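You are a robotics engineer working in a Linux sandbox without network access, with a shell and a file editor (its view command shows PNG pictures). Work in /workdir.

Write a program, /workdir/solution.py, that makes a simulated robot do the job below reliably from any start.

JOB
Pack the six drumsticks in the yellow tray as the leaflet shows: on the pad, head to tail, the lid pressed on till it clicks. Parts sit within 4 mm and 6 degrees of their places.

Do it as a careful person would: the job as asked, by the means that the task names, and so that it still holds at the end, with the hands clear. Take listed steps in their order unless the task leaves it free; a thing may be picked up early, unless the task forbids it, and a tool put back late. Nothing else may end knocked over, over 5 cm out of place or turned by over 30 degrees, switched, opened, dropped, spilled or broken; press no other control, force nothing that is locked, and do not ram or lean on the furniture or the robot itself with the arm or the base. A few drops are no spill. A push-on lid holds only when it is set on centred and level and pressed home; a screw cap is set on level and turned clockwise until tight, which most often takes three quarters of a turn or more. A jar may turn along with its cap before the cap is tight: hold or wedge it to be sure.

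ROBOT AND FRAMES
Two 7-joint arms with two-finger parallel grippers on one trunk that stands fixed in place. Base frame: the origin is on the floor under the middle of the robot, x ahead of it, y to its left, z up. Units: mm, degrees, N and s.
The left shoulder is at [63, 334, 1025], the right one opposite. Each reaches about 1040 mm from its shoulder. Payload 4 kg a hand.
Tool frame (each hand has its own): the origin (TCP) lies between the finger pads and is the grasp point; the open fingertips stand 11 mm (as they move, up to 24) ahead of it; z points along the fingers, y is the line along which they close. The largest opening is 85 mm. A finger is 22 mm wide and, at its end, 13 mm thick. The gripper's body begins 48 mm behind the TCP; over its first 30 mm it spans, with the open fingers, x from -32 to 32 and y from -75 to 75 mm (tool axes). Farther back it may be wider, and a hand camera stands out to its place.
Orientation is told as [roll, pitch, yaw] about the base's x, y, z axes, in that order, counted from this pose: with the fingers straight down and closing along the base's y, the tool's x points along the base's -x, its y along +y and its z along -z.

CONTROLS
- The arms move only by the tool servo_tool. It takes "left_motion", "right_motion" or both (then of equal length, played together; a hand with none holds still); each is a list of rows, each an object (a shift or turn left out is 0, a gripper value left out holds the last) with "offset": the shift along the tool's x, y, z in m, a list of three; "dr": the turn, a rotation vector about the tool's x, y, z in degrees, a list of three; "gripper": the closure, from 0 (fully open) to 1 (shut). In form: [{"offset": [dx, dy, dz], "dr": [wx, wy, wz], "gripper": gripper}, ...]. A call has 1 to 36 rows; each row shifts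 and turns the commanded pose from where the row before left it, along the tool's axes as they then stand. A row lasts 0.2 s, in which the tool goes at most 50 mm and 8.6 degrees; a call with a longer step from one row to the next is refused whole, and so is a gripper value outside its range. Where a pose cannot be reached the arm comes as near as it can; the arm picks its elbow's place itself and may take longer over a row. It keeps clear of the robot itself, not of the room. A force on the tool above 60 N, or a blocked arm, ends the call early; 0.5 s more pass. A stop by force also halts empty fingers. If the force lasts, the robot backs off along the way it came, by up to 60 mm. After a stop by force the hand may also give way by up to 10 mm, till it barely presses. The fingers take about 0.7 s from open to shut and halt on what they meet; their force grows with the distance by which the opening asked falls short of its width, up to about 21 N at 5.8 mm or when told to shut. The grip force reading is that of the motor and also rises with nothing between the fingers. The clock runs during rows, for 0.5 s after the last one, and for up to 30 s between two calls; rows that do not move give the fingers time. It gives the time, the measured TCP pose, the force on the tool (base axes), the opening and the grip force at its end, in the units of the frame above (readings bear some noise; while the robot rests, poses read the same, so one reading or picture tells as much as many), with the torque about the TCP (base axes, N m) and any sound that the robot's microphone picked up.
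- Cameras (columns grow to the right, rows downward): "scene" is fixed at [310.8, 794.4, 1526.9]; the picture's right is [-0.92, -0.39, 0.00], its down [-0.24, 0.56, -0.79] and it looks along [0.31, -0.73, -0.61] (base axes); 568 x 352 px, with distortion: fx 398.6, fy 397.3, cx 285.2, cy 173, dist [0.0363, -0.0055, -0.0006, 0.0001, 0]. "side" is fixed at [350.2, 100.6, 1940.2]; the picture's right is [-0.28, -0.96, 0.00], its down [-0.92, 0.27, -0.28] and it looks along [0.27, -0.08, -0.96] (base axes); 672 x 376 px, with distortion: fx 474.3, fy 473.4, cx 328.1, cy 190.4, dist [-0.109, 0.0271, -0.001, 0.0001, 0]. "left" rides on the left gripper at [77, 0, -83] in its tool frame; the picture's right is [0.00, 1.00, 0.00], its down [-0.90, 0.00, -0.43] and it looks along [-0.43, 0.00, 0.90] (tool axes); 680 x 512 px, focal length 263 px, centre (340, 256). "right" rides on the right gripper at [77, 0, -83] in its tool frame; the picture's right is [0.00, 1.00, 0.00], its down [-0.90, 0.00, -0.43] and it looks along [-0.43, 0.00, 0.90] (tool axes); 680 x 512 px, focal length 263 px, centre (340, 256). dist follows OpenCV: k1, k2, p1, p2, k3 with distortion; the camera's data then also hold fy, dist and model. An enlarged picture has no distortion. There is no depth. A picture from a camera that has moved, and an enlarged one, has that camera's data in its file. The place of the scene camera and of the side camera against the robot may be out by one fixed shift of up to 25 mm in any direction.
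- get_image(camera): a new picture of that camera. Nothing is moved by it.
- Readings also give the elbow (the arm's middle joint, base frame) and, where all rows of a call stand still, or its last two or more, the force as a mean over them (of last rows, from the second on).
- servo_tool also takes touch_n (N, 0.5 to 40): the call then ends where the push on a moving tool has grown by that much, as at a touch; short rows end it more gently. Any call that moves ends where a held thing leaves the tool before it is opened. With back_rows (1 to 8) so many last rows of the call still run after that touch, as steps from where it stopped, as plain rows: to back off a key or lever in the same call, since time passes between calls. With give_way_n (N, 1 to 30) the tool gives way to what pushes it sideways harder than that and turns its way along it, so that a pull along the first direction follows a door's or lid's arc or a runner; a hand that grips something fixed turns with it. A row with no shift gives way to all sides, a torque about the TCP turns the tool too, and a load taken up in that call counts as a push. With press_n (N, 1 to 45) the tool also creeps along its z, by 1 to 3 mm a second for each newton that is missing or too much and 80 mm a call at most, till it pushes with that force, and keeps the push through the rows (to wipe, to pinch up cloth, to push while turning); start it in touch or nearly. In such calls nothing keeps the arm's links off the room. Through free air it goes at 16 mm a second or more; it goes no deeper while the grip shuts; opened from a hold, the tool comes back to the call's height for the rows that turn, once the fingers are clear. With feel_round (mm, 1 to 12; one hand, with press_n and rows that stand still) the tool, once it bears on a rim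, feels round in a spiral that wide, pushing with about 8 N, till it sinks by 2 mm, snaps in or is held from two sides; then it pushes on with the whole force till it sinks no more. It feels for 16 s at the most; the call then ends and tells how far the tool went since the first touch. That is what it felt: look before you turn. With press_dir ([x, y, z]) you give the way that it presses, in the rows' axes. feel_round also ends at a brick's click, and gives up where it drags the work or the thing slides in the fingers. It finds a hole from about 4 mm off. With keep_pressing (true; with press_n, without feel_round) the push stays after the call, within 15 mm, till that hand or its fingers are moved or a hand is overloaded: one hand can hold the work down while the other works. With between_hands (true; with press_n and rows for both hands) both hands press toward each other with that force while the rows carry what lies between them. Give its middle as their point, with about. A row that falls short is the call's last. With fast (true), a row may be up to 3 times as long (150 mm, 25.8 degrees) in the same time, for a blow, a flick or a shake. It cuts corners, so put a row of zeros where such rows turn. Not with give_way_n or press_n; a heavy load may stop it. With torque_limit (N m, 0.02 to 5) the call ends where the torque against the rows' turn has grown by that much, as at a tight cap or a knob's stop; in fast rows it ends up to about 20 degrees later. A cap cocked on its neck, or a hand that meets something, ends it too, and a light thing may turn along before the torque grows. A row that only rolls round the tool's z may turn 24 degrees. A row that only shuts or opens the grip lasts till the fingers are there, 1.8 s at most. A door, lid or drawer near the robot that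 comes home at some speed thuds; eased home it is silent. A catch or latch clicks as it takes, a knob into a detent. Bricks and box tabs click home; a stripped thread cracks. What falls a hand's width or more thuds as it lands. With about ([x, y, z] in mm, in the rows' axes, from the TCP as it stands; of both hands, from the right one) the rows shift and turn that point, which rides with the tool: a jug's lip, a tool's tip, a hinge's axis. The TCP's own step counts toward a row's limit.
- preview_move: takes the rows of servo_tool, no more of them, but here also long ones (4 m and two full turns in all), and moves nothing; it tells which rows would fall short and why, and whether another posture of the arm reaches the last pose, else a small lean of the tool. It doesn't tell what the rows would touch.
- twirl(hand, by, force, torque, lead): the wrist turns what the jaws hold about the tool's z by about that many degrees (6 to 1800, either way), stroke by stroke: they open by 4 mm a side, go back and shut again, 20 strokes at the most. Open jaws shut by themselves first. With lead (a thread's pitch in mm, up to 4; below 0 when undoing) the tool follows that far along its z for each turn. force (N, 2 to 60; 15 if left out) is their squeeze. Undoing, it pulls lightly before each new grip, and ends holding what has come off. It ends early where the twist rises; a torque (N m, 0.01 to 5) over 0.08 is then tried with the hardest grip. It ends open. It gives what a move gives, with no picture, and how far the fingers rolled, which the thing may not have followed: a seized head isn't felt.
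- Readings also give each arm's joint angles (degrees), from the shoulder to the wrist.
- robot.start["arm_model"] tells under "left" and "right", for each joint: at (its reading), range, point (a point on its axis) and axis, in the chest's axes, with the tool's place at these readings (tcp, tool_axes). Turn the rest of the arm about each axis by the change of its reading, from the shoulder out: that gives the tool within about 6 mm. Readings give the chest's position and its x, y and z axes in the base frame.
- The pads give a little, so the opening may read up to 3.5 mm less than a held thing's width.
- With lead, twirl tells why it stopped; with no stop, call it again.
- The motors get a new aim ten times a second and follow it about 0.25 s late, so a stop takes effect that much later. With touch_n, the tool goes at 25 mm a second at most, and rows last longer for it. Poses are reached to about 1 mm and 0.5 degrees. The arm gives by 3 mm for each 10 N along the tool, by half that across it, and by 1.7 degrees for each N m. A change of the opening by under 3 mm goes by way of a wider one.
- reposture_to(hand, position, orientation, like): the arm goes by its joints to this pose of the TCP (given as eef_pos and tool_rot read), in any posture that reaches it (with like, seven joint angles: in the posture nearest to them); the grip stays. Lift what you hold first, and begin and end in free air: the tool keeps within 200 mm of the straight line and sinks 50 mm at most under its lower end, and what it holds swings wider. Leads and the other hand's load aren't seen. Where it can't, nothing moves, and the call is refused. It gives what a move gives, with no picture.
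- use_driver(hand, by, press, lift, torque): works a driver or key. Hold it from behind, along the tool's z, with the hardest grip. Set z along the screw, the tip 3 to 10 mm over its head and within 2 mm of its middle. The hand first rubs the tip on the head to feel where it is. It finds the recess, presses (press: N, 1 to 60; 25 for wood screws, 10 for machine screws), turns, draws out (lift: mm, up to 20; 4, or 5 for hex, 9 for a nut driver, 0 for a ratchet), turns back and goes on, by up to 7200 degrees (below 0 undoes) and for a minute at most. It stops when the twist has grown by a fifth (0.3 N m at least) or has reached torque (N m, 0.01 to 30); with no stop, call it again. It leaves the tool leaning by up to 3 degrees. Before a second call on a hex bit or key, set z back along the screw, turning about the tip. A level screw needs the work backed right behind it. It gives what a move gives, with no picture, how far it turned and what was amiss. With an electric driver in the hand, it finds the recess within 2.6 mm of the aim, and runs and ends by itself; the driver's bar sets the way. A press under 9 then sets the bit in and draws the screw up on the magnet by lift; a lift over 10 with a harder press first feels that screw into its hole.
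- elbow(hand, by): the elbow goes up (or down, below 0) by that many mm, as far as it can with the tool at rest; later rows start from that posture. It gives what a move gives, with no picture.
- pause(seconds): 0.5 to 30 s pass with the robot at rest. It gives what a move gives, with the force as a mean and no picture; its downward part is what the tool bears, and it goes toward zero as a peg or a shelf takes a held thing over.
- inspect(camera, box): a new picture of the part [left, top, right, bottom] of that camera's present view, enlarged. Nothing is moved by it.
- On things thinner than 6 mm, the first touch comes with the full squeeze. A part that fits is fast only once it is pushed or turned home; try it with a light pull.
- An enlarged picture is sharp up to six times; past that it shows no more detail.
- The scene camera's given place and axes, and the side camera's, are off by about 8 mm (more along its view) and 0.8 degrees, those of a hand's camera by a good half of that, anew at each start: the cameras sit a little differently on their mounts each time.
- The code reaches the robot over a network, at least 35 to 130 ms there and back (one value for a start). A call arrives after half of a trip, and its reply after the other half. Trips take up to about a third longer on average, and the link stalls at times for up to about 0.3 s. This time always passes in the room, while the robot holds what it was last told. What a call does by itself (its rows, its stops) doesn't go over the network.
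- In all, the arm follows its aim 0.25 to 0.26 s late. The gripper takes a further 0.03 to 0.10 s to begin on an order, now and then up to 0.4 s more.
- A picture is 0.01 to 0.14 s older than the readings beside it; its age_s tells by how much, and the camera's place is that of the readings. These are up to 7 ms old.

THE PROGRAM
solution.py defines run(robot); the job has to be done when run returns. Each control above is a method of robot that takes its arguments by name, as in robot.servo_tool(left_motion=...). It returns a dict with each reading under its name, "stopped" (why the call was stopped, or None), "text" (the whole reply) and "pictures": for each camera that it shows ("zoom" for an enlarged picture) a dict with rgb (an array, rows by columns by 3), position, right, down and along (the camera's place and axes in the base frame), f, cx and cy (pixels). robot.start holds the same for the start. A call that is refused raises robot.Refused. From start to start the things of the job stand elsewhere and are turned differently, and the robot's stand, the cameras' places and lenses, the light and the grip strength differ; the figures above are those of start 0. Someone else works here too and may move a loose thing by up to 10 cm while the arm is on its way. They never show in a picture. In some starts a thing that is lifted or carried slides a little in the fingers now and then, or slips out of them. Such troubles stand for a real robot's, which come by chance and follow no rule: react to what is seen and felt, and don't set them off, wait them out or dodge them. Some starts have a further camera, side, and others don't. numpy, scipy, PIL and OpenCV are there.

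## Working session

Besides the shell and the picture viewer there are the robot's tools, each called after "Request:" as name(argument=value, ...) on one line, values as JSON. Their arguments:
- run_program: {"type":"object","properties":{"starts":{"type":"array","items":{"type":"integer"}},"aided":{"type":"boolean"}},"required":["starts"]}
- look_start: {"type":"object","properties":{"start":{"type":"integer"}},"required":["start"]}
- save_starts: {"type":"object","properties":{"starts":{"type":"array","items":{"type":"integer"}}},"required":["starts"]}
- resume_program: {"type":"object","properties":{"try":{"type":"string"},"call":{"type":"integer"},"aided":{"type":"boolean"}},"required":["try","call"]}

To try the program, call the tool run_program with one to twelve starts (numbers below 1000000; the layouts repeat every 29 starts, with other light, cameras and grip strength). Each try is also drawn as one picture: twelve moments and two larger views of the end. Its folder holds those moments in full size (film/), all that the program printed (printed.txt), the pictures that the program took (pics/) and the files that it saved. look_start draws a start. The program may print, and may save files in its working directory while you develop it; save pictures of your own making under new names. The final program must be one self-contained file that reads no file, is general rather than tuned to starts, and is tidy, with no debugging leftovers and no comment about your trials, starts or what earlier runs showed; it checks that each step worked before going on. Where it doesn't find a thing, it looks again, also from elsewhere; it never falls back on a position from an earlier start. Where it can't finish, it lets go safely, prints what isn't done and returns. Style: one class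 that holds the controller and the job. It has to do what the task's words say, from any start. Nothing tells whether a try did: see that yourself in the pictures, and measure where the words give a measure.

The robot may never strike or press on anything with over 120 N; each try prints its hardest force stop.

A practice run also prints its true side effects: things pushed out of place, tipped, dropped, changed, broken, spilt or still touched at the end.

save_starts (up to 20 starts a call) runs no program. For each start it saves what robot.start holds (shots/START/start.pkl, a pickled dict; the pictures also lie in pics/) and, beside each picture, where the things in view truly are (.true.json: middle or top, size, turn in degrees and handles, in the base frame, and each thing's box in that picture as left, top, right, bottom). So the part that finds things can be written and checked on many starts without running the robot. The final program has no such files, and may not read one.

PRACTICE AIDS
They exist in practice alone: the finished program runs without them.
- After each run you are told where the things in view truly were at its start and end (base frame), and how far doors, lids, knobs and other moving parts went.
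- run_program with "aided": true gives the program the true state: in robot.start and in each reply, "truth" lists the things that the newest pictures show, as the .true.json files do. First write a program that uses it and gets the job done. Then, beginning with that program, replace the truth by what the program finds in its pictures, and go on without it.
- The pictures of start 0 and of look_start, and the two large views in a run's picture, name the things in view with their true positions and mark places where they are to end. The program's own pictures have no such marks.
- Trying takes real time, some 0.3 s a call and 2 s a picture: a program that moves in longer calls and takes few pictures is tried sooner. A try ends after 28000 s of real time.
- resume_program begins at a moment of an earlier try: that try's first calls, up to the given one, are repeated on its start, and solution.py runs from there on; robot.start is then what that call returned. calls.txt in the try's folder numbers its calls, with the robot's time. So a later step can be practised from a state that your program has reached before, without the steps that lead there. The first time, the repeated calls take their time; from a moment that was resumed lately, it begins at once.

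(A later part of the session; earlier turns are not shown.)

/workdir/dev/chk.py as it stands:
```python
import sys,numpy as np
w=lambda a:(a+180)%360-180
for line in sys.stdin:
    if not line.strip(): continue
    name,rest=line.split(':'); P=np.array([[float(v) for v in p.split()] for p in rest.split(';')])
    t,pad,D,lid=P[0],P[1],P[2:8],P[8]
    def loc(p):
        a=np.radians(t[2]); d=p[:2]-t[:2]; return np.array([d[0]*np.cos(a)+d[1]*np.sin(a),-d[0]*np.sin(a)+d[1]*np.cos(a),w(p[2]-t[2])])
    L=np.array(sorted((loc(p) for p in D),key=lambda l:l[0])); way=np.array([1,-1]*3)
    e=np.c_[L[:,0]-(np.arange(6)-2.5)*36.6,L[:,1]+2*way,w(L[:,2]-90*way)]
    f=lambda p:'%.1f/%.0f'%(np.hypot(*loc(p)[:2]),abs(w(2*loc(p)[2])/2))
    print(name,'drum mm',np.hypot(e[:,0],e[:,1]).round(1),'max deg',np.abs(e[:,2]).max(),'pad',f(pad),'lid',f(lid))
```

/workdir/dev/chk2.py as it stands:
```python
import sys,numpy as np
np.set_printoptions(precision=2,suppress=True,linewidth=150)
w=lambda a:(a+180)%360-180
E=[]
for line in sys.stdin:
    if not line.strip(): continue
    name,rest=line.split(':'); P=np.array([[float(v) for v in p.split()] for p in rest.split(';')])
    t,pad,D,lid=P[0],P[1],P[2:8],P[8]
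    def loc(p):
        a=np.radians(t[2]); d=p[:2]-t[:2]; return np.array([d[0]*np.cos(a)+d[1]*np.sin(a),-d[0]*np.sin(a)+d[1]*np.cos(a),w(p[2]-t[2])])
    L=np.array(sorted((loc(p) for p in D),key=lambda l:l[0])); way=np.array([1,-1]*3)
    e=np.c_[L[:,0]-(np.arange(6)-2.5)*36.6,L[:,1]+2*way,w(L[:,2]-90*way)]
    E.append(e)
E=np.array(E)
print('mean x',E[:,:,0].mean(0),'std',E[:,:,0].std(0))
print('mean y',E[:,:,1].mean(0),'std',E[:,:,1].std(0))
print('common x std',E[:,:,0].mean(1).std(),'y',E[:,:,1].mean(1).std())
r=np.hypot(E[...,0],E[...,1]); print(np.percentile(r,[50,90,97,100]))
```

```bash
cd /workdir && cat > dev/r049.txt <<'E'
1101: 689 142 -180;690 142 -180;669 140 90;633 145 -90;707 143 -90;781 145 -90;744 141 90;597 140 87;689 142 -179
1102: 617 25 -38;617 26 -38;658 -12 52;576 60 -128;632 15 -128;688 -32 -128;542 79 52;600 34 51;617 25 142
1103: 630 102 119;630 102 -61;583 179 29;605 150 -151;676 23 -150;640 87 -151;654 53 29;619 116 29;630 102 119
1104: 718 95 85;717 96 -95;723 188 -5;718 77 175;711 5 175;725 151 174;716 113 -5;712 41 -5;718 95 -95
1105: 633 26 134;634 26 -47;567 91 43;598 67 -137;648 14 -137;696 -38 -136;669 -17 43;619 38 43;633 26 134
1106: 574 -17 -91;574 -16 -91;569 -73 0;577 38 178;575 -35 178;573 -108 179;572 2 -2;572 76 -1;574 -17 89
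1107: 576 9 99;575 7 -81;570 64 -171;582 -46 9;590 -82 -171;581 -10 -170;558 98 9;570 26 9;576 9 99
1108: 591 129 168;590 130 -12;610 127 -101;644 117 78;538 141 -102;573 131 78;681 111 -102;500 144 78;591 129 168
1109: 596 96 -2;595 95 178;687 93 -92;577 94 88;504 96 88;613 97 -92;650 93 88;541 101 -91;596 96 178
E
python dev/chk.py < dev/r049.txt; head -5 runs/049_start1101/calls.txt | cut -c1-200; grep -n -i "left the\|thud\|stopped" runs/049_start1101/calls.txt | cut -c1-160 | head -20
```

```text
1101 drum mm [1.1 1.  1.  1.7 1.5 0.5] max deg 3.0 pad 1.0/0 lid 0.0/1
1102 drum mm [1.8 1.1 1.5 0.7 1.9 3.2] max deg 1.0 pad 1.0/0 lid 0.0/0
1103 drum mm [0.1 0.9 0.6 1.1 1.  2.2] max deg 1.0 pad 0.0/0 lid 0.0/0
1104 drum mm [1.7 0.9 0.6 1.7 1.5 1.9] max deg 1.0 pad 1.4/0 lid 0.0/0
1105 drum mm [2.  2.2 0.9 0.3 1.7 1.2] max deg 1.0 pad 1.0/1 lid 0.0/0
1106 drum mm [2.2 0.1 0.7 0.8 2.3 1.5] max deg 1.0 pad 1.0/0 lid 0.0/0
1107 drum mm [2.5 0.8 1.2 1.4 0.8 2. ] max deg 1.0 pad 2.2/0 lid 0.0/0
1108 drum mm [0.9 1.4 0.7 0.4 1.4 2.3] max deg 1.0 pad 1.4/0 lid 0.0/0
1109 drum mm [1.3 1.1 0.9 1.4 1.2 1.9] max deg 1.0 pad 1.4/0 lid 0.0/0
1 5.6 s servo_tool
2 12.2 s servo_tool
3 12.3 s get_image
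4 14.6 s servo_tool
5 14.7 s get_image
```

View /workdir/runs/049_start1101/film.png

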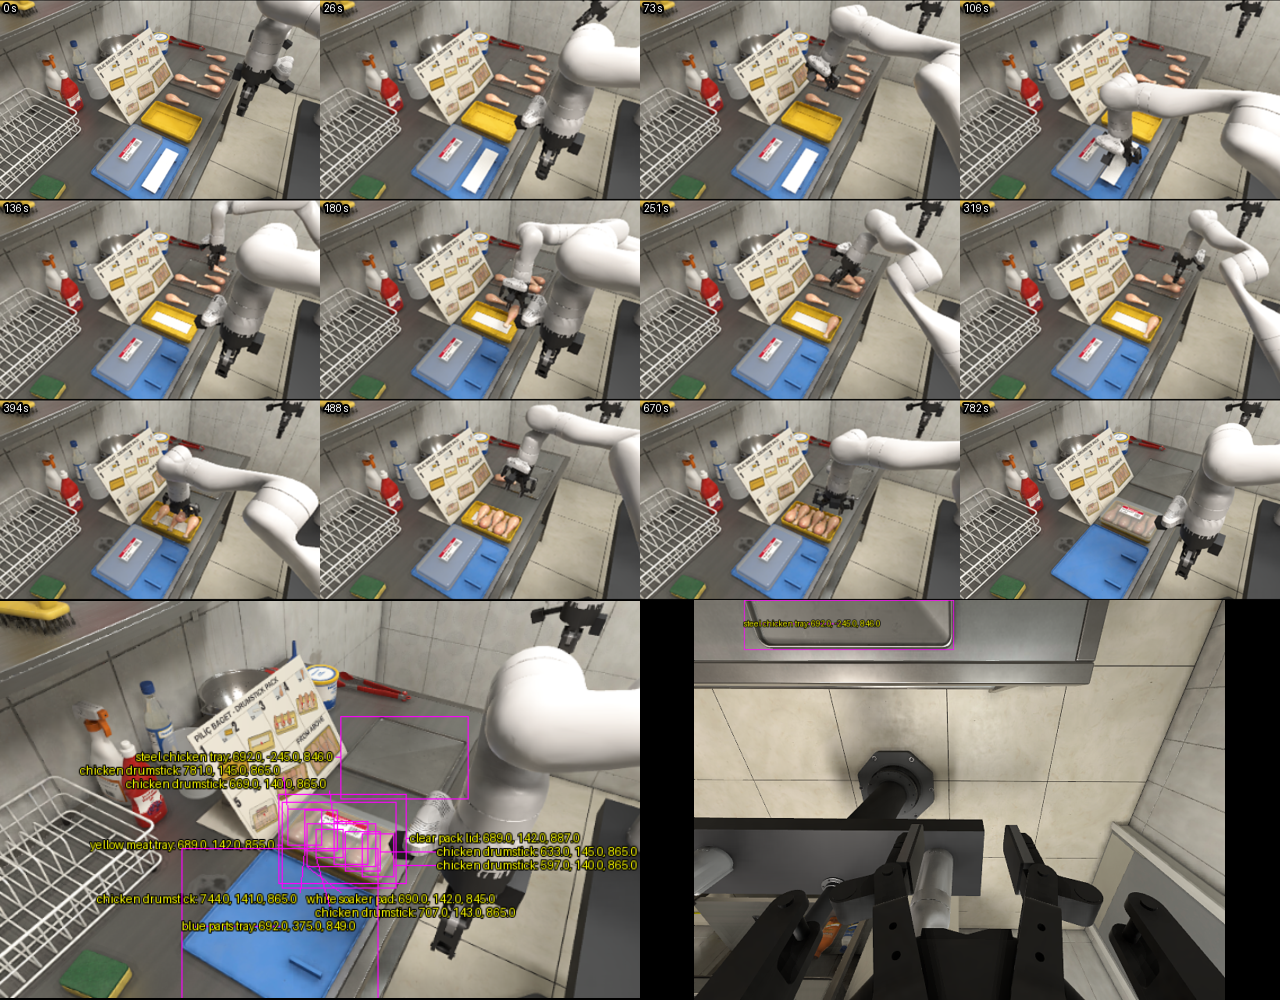

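Request:
run_program(starts=[1110,1111,1112,1113,1114,1115,1116,1117])

```text
start 1110: the program ran to its end; ended at 365 s after 250 calls; force stops 0; side effects: none; picture: runs/050_start1110/film.png
truly, at the start (base frame, mm): yellow meat tray middle [656.0, 5.0, 855.0], turned 3.0 degrees; white soaker pad middle [607.0, 375.0, 859.0], turned -90.0 degrees; chicken drumstick middle [626.0, -157.0, 862.0], turned 7.0 degrees; chicken drumstick middle [624.0, -245.0, 862.0], turned -12.0 degrees; chicken drumstick middle [628.0, -332.0, 862.0], turned 176.0 degrees; chicken drumstick middle [760.0, -159.0, 862.0], turned -174.0 degrees; chicken drumstick middle [758.0, -247.0, 862.0], turned 9.0 degrees; chicken drumstick middle [759.0, -334.0, 862.0], turned -6.0 degrees; clear pack lid middle [742.0, 375.0, 867.0], turned -90.0 degrees; steel chicken tray middle [692.0, -245.0, 846.0], turned -90.0 degrees
truly, at the end (base frame, mm): yellow meat tray middle [657.0, 4.0, 855.0], turned 3.0 degrees; white soaker pad middle [656.0, 4.0, 845.0], turned -177.0 degrees; chicken drumstick middle [746.0, 11.0, 865.0], turned -86.0 degrees; chicken drumstick middle [711.0, 5.0, 865.0], turned 93.0 degrees; chicken drumstick middle [566.0, -2.0, 865.0], turned 93.0 degrees; chicken drumstick middle [675.0, 7.0, 865.0], turned -87.0 degrees; chicken drumstick middle [638.0, 0.0, 865.0], turned 92.0 degrees; chicken drumstick middle [602.0, 5.0, 865.0], turned -88.0 degrees; clear pack lid middle [657.0, 4.0, 887.0], turned -177.0 degrees; blue parts tray middle [692.0, 375.0, 849.0], turned -90.0 degrees; steel chicken tray middle [692.0, -245.0, 846.0], turned -90.0 degrees
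Six drumsticks are packed on the pad and the lid has clicked.

start 1111: the program ran to its end; ended at 403 s after 285 calls; force stops 0; side effects: none; picture: runs/050_start1111/film.png
truly, at the start (base frame, mm): yellow meat tray middle [631.0, 15.0, 855.0], turned 19.0 degrees; white soaker pad middle [557.0, 325.0, 859.0], turned -90.0 degrees; chicken drumstick middle [576.0, -207.0, 862.0], turned 7.0 degrees; chicken drumstick middle [556.0, -308.0, 862.0], turned 32.0 degrees; chicken drumstick middle [671.0, -468.0, 858.0], turned -7.0 degrees; chicken drumstick middle [710.0, -209.0, 862.0], turned -174.0 degrees; chicken drumstick middle [708.0, -297.0, 862.0], turned 9.0 degrees; chicken drumstick middle [709.0, -384.0, 862.0], turned -6.0 degrees; clear pack lid middle [692.0, 325.0, 867.0], turned -90.0 degrees; steel chicken tray middle [642.0, -295.0, 846.0], turned -90.0 degrees
truly, at the end (base frame, mm): yellow meat tray middle [629.0, 9.0, 855.0], turned 19.0 degrees; white soaker pad middle [629.0, 10.0, 845.0], turned -161.0 degrees; chicken drumstick middle [644.0, 17.0, 865.0], turned -70.0 degrees; chicken drumstick middle [681.0, 27.0, 865.0], turned 108.0 degrees; chicken drumstick middle [715.0, 42.0, 865.0], turned -72.0 degrees; chicken drumstick middle [578.0, -9.0, 865.0], turned -71.0 degrees; chicken drumstick middle [545.0, -23.0, 865.0], turned 109.0 degrees; chicken drumstick middle [613.0, -1.0, 865.0], turned 109.0 degrees; clear pack lid middle [629.0, 9.0, 887.0], turned 19.0 degrees; blue parts tray middle [642.0, 325.0, 849.0], turned -90.0 degrees; steel chicken tray middle [642.0, -295.0, 846.0], turned -90.0 degrees
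Six drumsticks are packed on the pad and the lid has clicked.

start 1112: the program ran to its end; ended at 415 s after 285 calls; force stops 0; side effects: none; picture: runs/050_start1112/film.png
truly, at the start (base frame, mm): yellow meat tray middle [615.0, 46.0, 855.0], turned -149.0 degrees; white soaker pad middle [564.0, 410.0, 859.0], turned -86.0 degrees; chicken drumstick middle [576.0, -157.0, 862.0], turned 7.0 degrees; chicken drumstick middle [567.0, -259.0, 862.0], turned -177.0 degrees; chicken drumstick middle [578.0, -332.0, 862.0], turned 176.0 degrees; chicken drumstick middle [710.0, -159.0, 862.0], turned -174.0 degrees; chicken drumstick middle [708.0, -247.0, 862.0], turned 9.0 degrees; chicken drumstick middle [709.0, -334.0, 862.0], turned -6.0 degrees; clear pack lid middle [698.0, 419.0, 867.0], turned -86.0 degrees; steel chicken tray middle [642.0, -245.0, 846.0], turned -90.0 degrees; blue parts tray middle [648.0, 416.0, 849.0], turned -86.0 degrees
truly, at the end (base frame, mm): yellow meat tray middle [612.0, 44.0, 855.0], turned -149.0 degrees; white soaker pad middle [613.0, 45.0, 845.0], turned -149.0 degrees; chicken drumstick middle [691.0, 91.0, 865.0], turned -59.0 degrees; chicken drumstick middle [565.0, 17.0, 865.0], turned -59.0 degrees; chicken drumstick middle [597.0, 34.0, 865.0], turned 120.0 degrees; chicken drumstick middle [627.0, 55.0, 865.0], turned -60.0 degrees; chicken drumstick middle [537.0, -4.0, 865.0], turned 122.0 degrees; chicken drumstick middle [661.0, 70.0, 865.0], turned 120.0 degrees; clear pack lid middle [612.0, 44.0, 887.0], turned 31.0 degrees; blue parts tray middle [648.0, 416.0, 849.0], turned -86.0 degrees; steel chicken tray middle [642.0, -245.0, 846.0], turned -90.0 degrees
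truly, parts that move: bucket handle turns from 93 (shut) to -93 (open) degrees: 93 at the start, 93 to 93 on the way, 93 at the end
Six drumsticks are packed on the pad and the lid has clicked.

start 1113: the program ran to its end; ended at 401 s after 286 calls; force stops 0; side effects: none; picture: runs/050_start1113/film.png
truly, at the start (base frame, mm): yellow meat tray middle [622.0, 31.0, 855.0], turned 1.0 degrees; white soaker pad middle [557.0, 375.0, 859.0], turned -90.0 degrees; chicken drumstick middle [576.0, -157.0, 862.0], turned 7.0 degrees; chicken drumstick middle [574.0, -245.0, 862.0], turned -12.0 degrees; chicken drumstick middle [578.0, -332.0, 862.0], turned 176.0 degrees; chicken drumstick middle [710.0, -159.0, 862.0], turned -174.0 degrees; chicken drumstick middle [708.0, -247.0, 862.0], turned 9.0 degrees; chicken drumstick middle [623.0, -440.0, 858.0], turned -8.0 degrees; clear pack lid middle [692.0, 375.0, 867.0], turned -90.0 degrees; steel chicken tray middle [642.0, -245.0, 846.0], turned -90.0 degrees; blue parts tray middle [642.0, 375.0, 849.0], turned -90.0 degrees
truly, at the end (base frame, mm): yellow meat tray middle [622.0, 31.0, 855.0], turned 1.0 degrees; white soaker pad middle [623.0, 31.0, 845.0], turned -179.0 degrees; chicken drumstick middle [713.0, 34.0, 865.0], turned -89.0 degrees; chicken drumstick middle [676.0, 30.0, 865.0], turned 91.0 degrees; chicken drumstick middle [530.0, 27.0, 865.0], turned 91.0 degrees; chicken drumstick middle [640.0, 33.0, 865.0], turned -89.0 degrees; chicken drumstick middle [605.0, 28.0, 865.0], turned 91.0 degrees; chicken drumstick middle [567.0, 32.0, 865.0], turned -89.0 degrees; clear pack lid middle [622.0, 31.0, 887.0], turned 2.0 degrees; blue parts tray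 middle [642.0, 375.0, 849.0], turned -90.0 degrees; steel chicken tray middle [642.0, -245.0, 846.0], turned -90.0 degrees
Part 5, a drumstick, is not in its place yet.
Six drumsticks are packed on the pad and the lid has clicked.

start 1114: the program ran to its end; ended at 465 s after 340 calls; force stops 0; side effects: none; picture: runs/050_start1114/film.png
truly, at the start (base frame, mm): yellow meat tray middle [607.0, 62.0, 855.0], turned -172.0 degrees; white soaker pad middle [557.0, 325.0, 859.0], turned -90.0 degrees; chicken drumstick middle [659.0, -82.0, 858.0], turned 12.0 degrees; chicken drumstick middle [574.0, -295.0, 862.0], turned -12.0 degrees; chicken drumstick middle [578.0, -382.0, 862.0], turned 176.0 degrees; chicken drumstick middle [710.0, -209.0, 862.0], turned -174.0 degrees; chicken drumstick middle [708.0, -297.0, 862.0], turned 9.0 degrees; chicken drumstick middle [709.0, -384.0, 862.0], turned -6.0 degrees; clear pack lid middle [692.0, 325.0, 867.0], turned -90.0 degrees; blue parts tray middle [642.0, 325.0, 849.0], turned -90.0 degrees; steel chicken tray middle [642.0, -295.0, 846.0], turned -90.0 degrees
truly, at the end (base frame, mm): yellow meat tray middle [606.0, 60.0, 855.0], turned -172.0 degrees; white soaker pad middle [606.0, 61.0, 845.0], turned -172.0 degrees; chicken drumstick middle [696.0, 73.0, 865.0], turned -83.0 degrees; chicken drumstick middle [661.0, 67.0, 865.0], turned 97.0 degrees; chicken drumstick middle [552.0, 53.0, 865.0], turned -83.0 degrees; chicken drumstick middle [623.0, 64.0, 865.0], turned -83.0 degrees; chicken drumstick middle [515.0, 47.0, 865.0], turned 97.0 degrees; chicken drumstick middle [589.0, 55.0, 865.0], turned 97.0 degrees; clear pack lid middle [606.0, 60.0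, 887.0], turned 8.0 degrees; blue parts tray middle [642.0, 325.0, 849.0], turned -90.0 degrees; steel chicken tray middle [642.0, -295.0, 846.0], turned -90.0 degrees
truly, parts that move: bucket handle turns from 93 (shut) to -93 (open) degrees: 93 at the start, 93 to 93 on the way, 93 at the end
Part 7, a drumstick, is not in its place yet.
Part 2, a drumstick, is not in its place yet.
A drumstick has slipped out of the fingers.
Part 2, a drumstick, is not in its place yet.
Six drumsticks are packed on the pad and the lid has clicked.

start 1115: the program ran to its end; ended at 398 s after 289 calls; force stops 0; side effects: none; picture: runs/050_start1115/film.png
truly, at the start (base frame, mm): yellow meat tray middle [675.0, -9.0, 855.0], turned 28.0 degrees; white soaker pad middle [609.0, 348.0, 859.0], turned -91.0 degrees; chicken drumstick middle [626.0, -207.0, 862.0], turned 7.0 degrees; chicken drumstick middle [624.0, -295.0, 862.0], turned -12.0 degrees; chicken drumstick middle [628.0, -382.0, 862.0], turned 176.0 degrees; chicken drumstick middle [760.0, -209.0, 862.0], turned -174.0 degrees; chicken drumstick middle [758.0, -297.0, 862.0], turned 9.0 degrees; chicken drumstick middle [759.0, -384.0, 862.0], turned -6.0 degrees; clear pack lid middle [744.0, 346.0, 867.0], turned -91.0 degrees; steel chicken tray middle [692.0, -295.0, 846.0], turned -90.0 degrees; blue parts tray middle [694.0, 347.0, 849.0], turned -91.0 degrees
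truly, at the end (base frame, mm): yellow meat tray middle [675.0, -9.0, 855.0], turned 28.0 degrees; white soaker pad middle [674.0, -9.0, 845.0], turned 28.0 degrees; chicken drumstick middle [753.0, 37.0, 865.0], turned -62.0 degrees; chicken drumstick middle [625.0, -33.0, 865.0], turned -62.0 degrees; chicken drumstick middle [594.0, -53.0, 865.0], turned 119.0 degrees; chicken drumstick middle [724.0, 16.0, 865.0], turned 118.0 degrees; chicken drumstick middle [660.0, -20.0, 865.0], turned 118.0 degrees; chicken drumstick middle [691.0, 0.0, 865.0], turned -62.0 degrees; clear pack lid middle [675.0, -9.0, 887.0], turned -152.0 degrees; blue parts tray middle [694.0, 347.0, 849.0], turned -91.0 degrees; steel chicken tray middle [692.0, -295.0, 846.0], turned -90.0 degrees
Part 6, a drumstick, is not in its place yet.
Six drumsticks are packed on the pad and the lid has clicked.

start 1116: the program ran to its end; ended at 480 s after 358 calls; force stops 0; side effects: none; picture: runs/050_start1116/film.png
truly, at the start (base frame, mm): yellow meat tray middle [638.0, 6.0, 855.0], turned -171.0 degrees; white soaker pad middle [557.0, 275.0, 859.0], turned -90.0 degrees; chicken drumstick middle [576.0, -257.0, 862.0], turned 7.0 degrees; chicken drumstick middle [574.0, -345.0, 862.0], turned -12.0 degrees; chicken drumstick middle [578.0, -432.0, 862.0], turned 176.0 degrees; chicken drumstick middle [710.0, -259.0, 862.0], turned -174.0 degrees; chicken drumstick middle [708.0, -347.0, 862.0], turned 9.0 degrees; chicken drumstick middle [709.0, -434.0, 862.0], turned -6.0 degrees; clear pack lid middle [692.0, 275.0, 867.0], turned -90.0 degrees; steel chicken tray middle [642.0, -345.0, 846.0], turned -90.0 degrees; blue parts tray middle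 [642.0, 275.0, 849.0], turned -90.0 degrees
truly, at the end (base frame, mm): yellow meat tray middle [638.0, 7.0, 855.0], turned -171.0 degrees; white soaker pad middle [638.0, 8.0, 845.0], turned -171.0 degrees; chicken drumstick middle [729.0, 21.0, 865.0], turned -81.0 degrees; chicken drumstick middle [692.0, 15.0, 865.0], turned 99.0 degrees; chicken drumstick middle [584.0, -2.0, 865.0], turned -81.0 degrees; chicken drumstick middle [657.0, 10.0, 865.0], turned -81.0 degrees; chicken drumstick middle [549.0, -10.0, 865.0], turned 99.0 degrees; chicken drumstick middle [621.0, 1.0, 865.0], turned 99.0 degrees; clear pack lid middle [638.0, 7.0, 887.0], turned 9.0 degrees; steel chicken tray middle [642.0, -345.0, 846.0], turned -90.0 degrees; blue parts tray middle [642.0, 275.0, 849.0], turned -90.0 degrees
truly, parts that move: spray bottle trigger turns from 0 (shut) to 20 (open) degrees: -0 at the start, -0 to -0 on the way, -0 at the end
Part 6, a drumstick, is not in its place yet.
Part 7, a drumstick, is not in its place yet.
Part 7, a drumstick, is not in its place yet.
Six drumsticks are packed on the pad and the lid has clicked.

start 1117: the program ran to its end; ended at 451 s after 320 calls; force stops 0; side effects: none; picture: runs/050_start1117/film.png
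truly, at the start (base frame, mm): yellow meat tray middle [633.0, 12.0, 855.0], turned -128.0 degrees; white soaker pad middle [557.0, 325.0, 859.0], turned -90.0 degrees; chicken drumstick middle [576.0, -207.0, 862.0], turned 7.0 degrees; chicken drumstick middle [574.0, -295.0, 862.0], turned -12.0 degrees; chicken drumstick middle [578.0, -382.0, 862.0], turned 176.0 degrees; chicken drumstick middle [699.0, -480.0, 858.0], turned -173.0 degrees; chicken drumstick middle [708.0, -297.0, 862.0], turned 9.0 degrees; chicken drumstick middle [709.0, -384.0, 862.0], turned -6.0 degrees; clear pack lid middle [692.0, 325.0, 867.0], turned -90.0 degrees; blue parts tray middle [642.0, 325.0, 849.0], turned -90.0 degrees; steel chicken tray middle [642.0, -295.0, 846.0], turned -90.0 degrees
truly, at the end (base frame, mm): yellow meat tray middle [632.0, 11.0, 855.0], turned -128.0 degrees; white soaker pad middle [633.0, 10.0, 845.0], turned -128.0 degrees; chicken drumstick middle [687.0, 85.0, 865.0], turned -38.0 degrees; chicken drumstick middle [597.0, -30.0, 865.0], turned -38.0 degrees; chicken drumstick middle [576.0, -61.0, 865.0], turned 142.0 degrees; chicken drumstick middle [668.0, 53.0, 865.0], turned 142.0 degrees; chicken drumstick middle [623.0, -5.0, 865.0], turned 142.0 degrees; chicken drumstick middle [641.0, 26.0, 865.0], turned -38.0 degrees; clear pack lid middle [632.0, 11.0, 887.0], turned 52.0 degrees; blue parts tray middle [642.0, 325.0, 849.0], turned -90.0 degrees; steel chicken tray middle [642.0, -295.0, 846.0], turned -90.0 degrees
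truly, parts that move: bucket handle turns from 93 (shut) to -93 (open) degrees: 93 at the start, 93 to 93 on the way, 93 at the end
A drumstick has slipped out of the fingers.
Part 7, a drumstick, is not in its place yet.
A drumstick has slipped out of the fingers.
Part 7, a drumstick, is not in its place yet.
Six drumsticks are packed on the pad and the lid has clicked.
```

```bash
cd /workdir && cat > dev/r050.txt <<'E'
1110: 657 4 3;656 4 -177;746 11 -86;711 5 93;566 -2 93;675 7 -87;638 0 92;602 5 -88;657 4 -177
1111: 629 9 19;629 10 -161;644 17 -70;681 27 108;715 42 -72;578 -9 -71;545 -23 109;613 -1 109;629 9 19
1112: 612 44 -149;613 45 -149;691 91 -59;565 17 -59;597 34 120;627 55 -60;537 -4 122;661 70 120;612 44 31
1113: 622 31 1;623 31 -179;713 34 -89;676 30 91;530 27 91;640 33 -89;605 28 91;567 32 -89;622 31 2
1114: 606 60 -172;606 61 -172;696 73 -83;661 67 97;552 53 -83;623 64 -83;515 47 97;589 55 97;606 60 8
1115: 675 -9 28;674 -9 28;753 37 -62;625 -33 -62;594 -53 119;724 16 118;660 -20 118;691 0 -62;675 -9 -152
1116: 638 7 -171;638 8 -171;729 21 -81;692 15 99;584 -2 -81;657 10 -81;549 -10 99;621 1 99;638 7 9
1117: 632 11 -128;633 10 -128;687 85 -38;597 -30 -38;576 -61 142;668 53 142;623 -5 142;641 26 -38;632 11 52
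E
python dev/chk.py < dev/r050.txt; cat dev/r04[89].txt dev/r050.txt | python dev/chk2.py | tail -1
echo tries $(ls -d runs/04[89]_* runs/050_* | wc -l)
echo with slip $(grep -l slipped runs/04[89]_*/printed.txt runs/050_*/printed.txt | wc -l); cat runs/04[89]_*/printed.txt runs/050_*/printed.txt | grep slipped | sort | uniq -c
echo with re-set $(grep -l "not in its" runs/04[89]_*/printed.txt runs/050_*/printed.txt | wc -l); echo unfinished $(grep -l "Not finished" runs/04[89]_*/printed.txt runs/050_*/printed.txt | wc -l)
cmp solution.py runs/050_start1117/solution.py && cmp solution.py dev/sol.py && echo same
```

```text
1110 drum mm [0.8 1.9 1.3 0.2 0.9 2.3] max deg 1.0 pad 1.0/0 lid 0.0/0
1111 drum mm [1.9 2.6 2.2 1.7 2.1 1.3] max deg 1.0 pad 1.0/0 lid 0.0/0
1112 drum mm [2.4 1.1 0.4 1.2 1.2 2.5] max deg 1.0 pad 1.4/0 lid 0.0/0
1113 drum mm [0.7 0.1 1.4 0.4 0.9 0.7] max deg 0.0 pad 1.0/0 lid 0.0/1
1114 drum mm [1.7 1.4 1.  1.  1.5 1.8] max deg 1.0 pad 1.0/0 lid 0.0/0
1115 drum mm [1.4 0.6 0.7 1.6 1.1 2.2] max deg 1.0 pad 1.0/0 lid 0.0/0
1116 drum mm [2.5 1.5 2.2 1.4 2.4 1.3] max deg 0.0 pad 1.0/0 lid 0.0/0
1117 drum mm [0.7 0.6 0.9 0.8 1.1 1.8] max deg 0.0 pad 1.4/0 lid 0.0/0
[1.23 2.23 2.47 3.24]
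tries 29
with slip 8
     10 A drumstick has slipped out of the fingers.
      2 A pad has slipped out of the fingers.
with re-set 20
unfinished 0
same
```

View /workdir/runs/050_start1117/film.png

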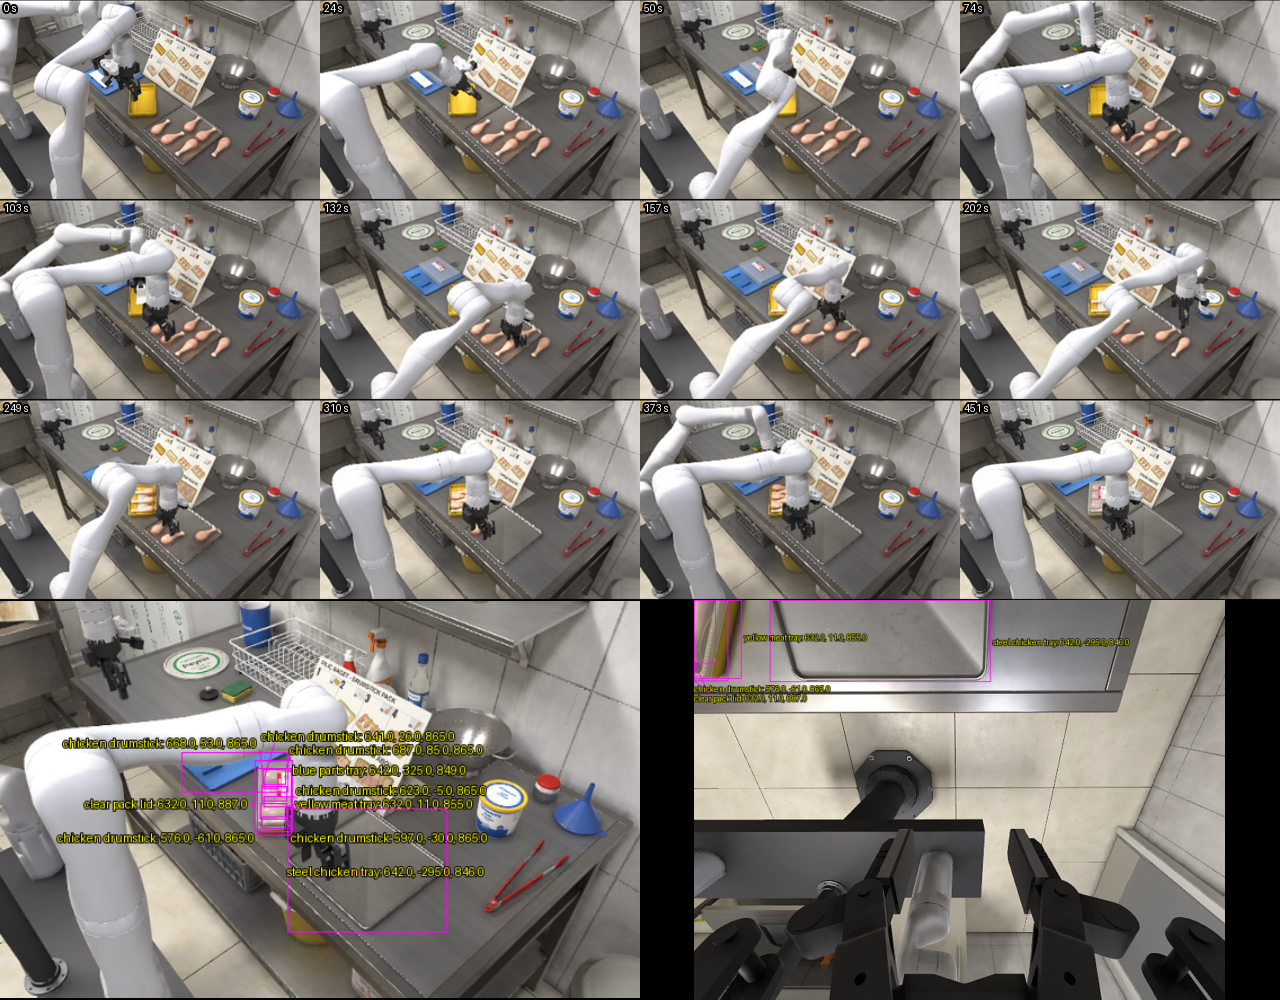

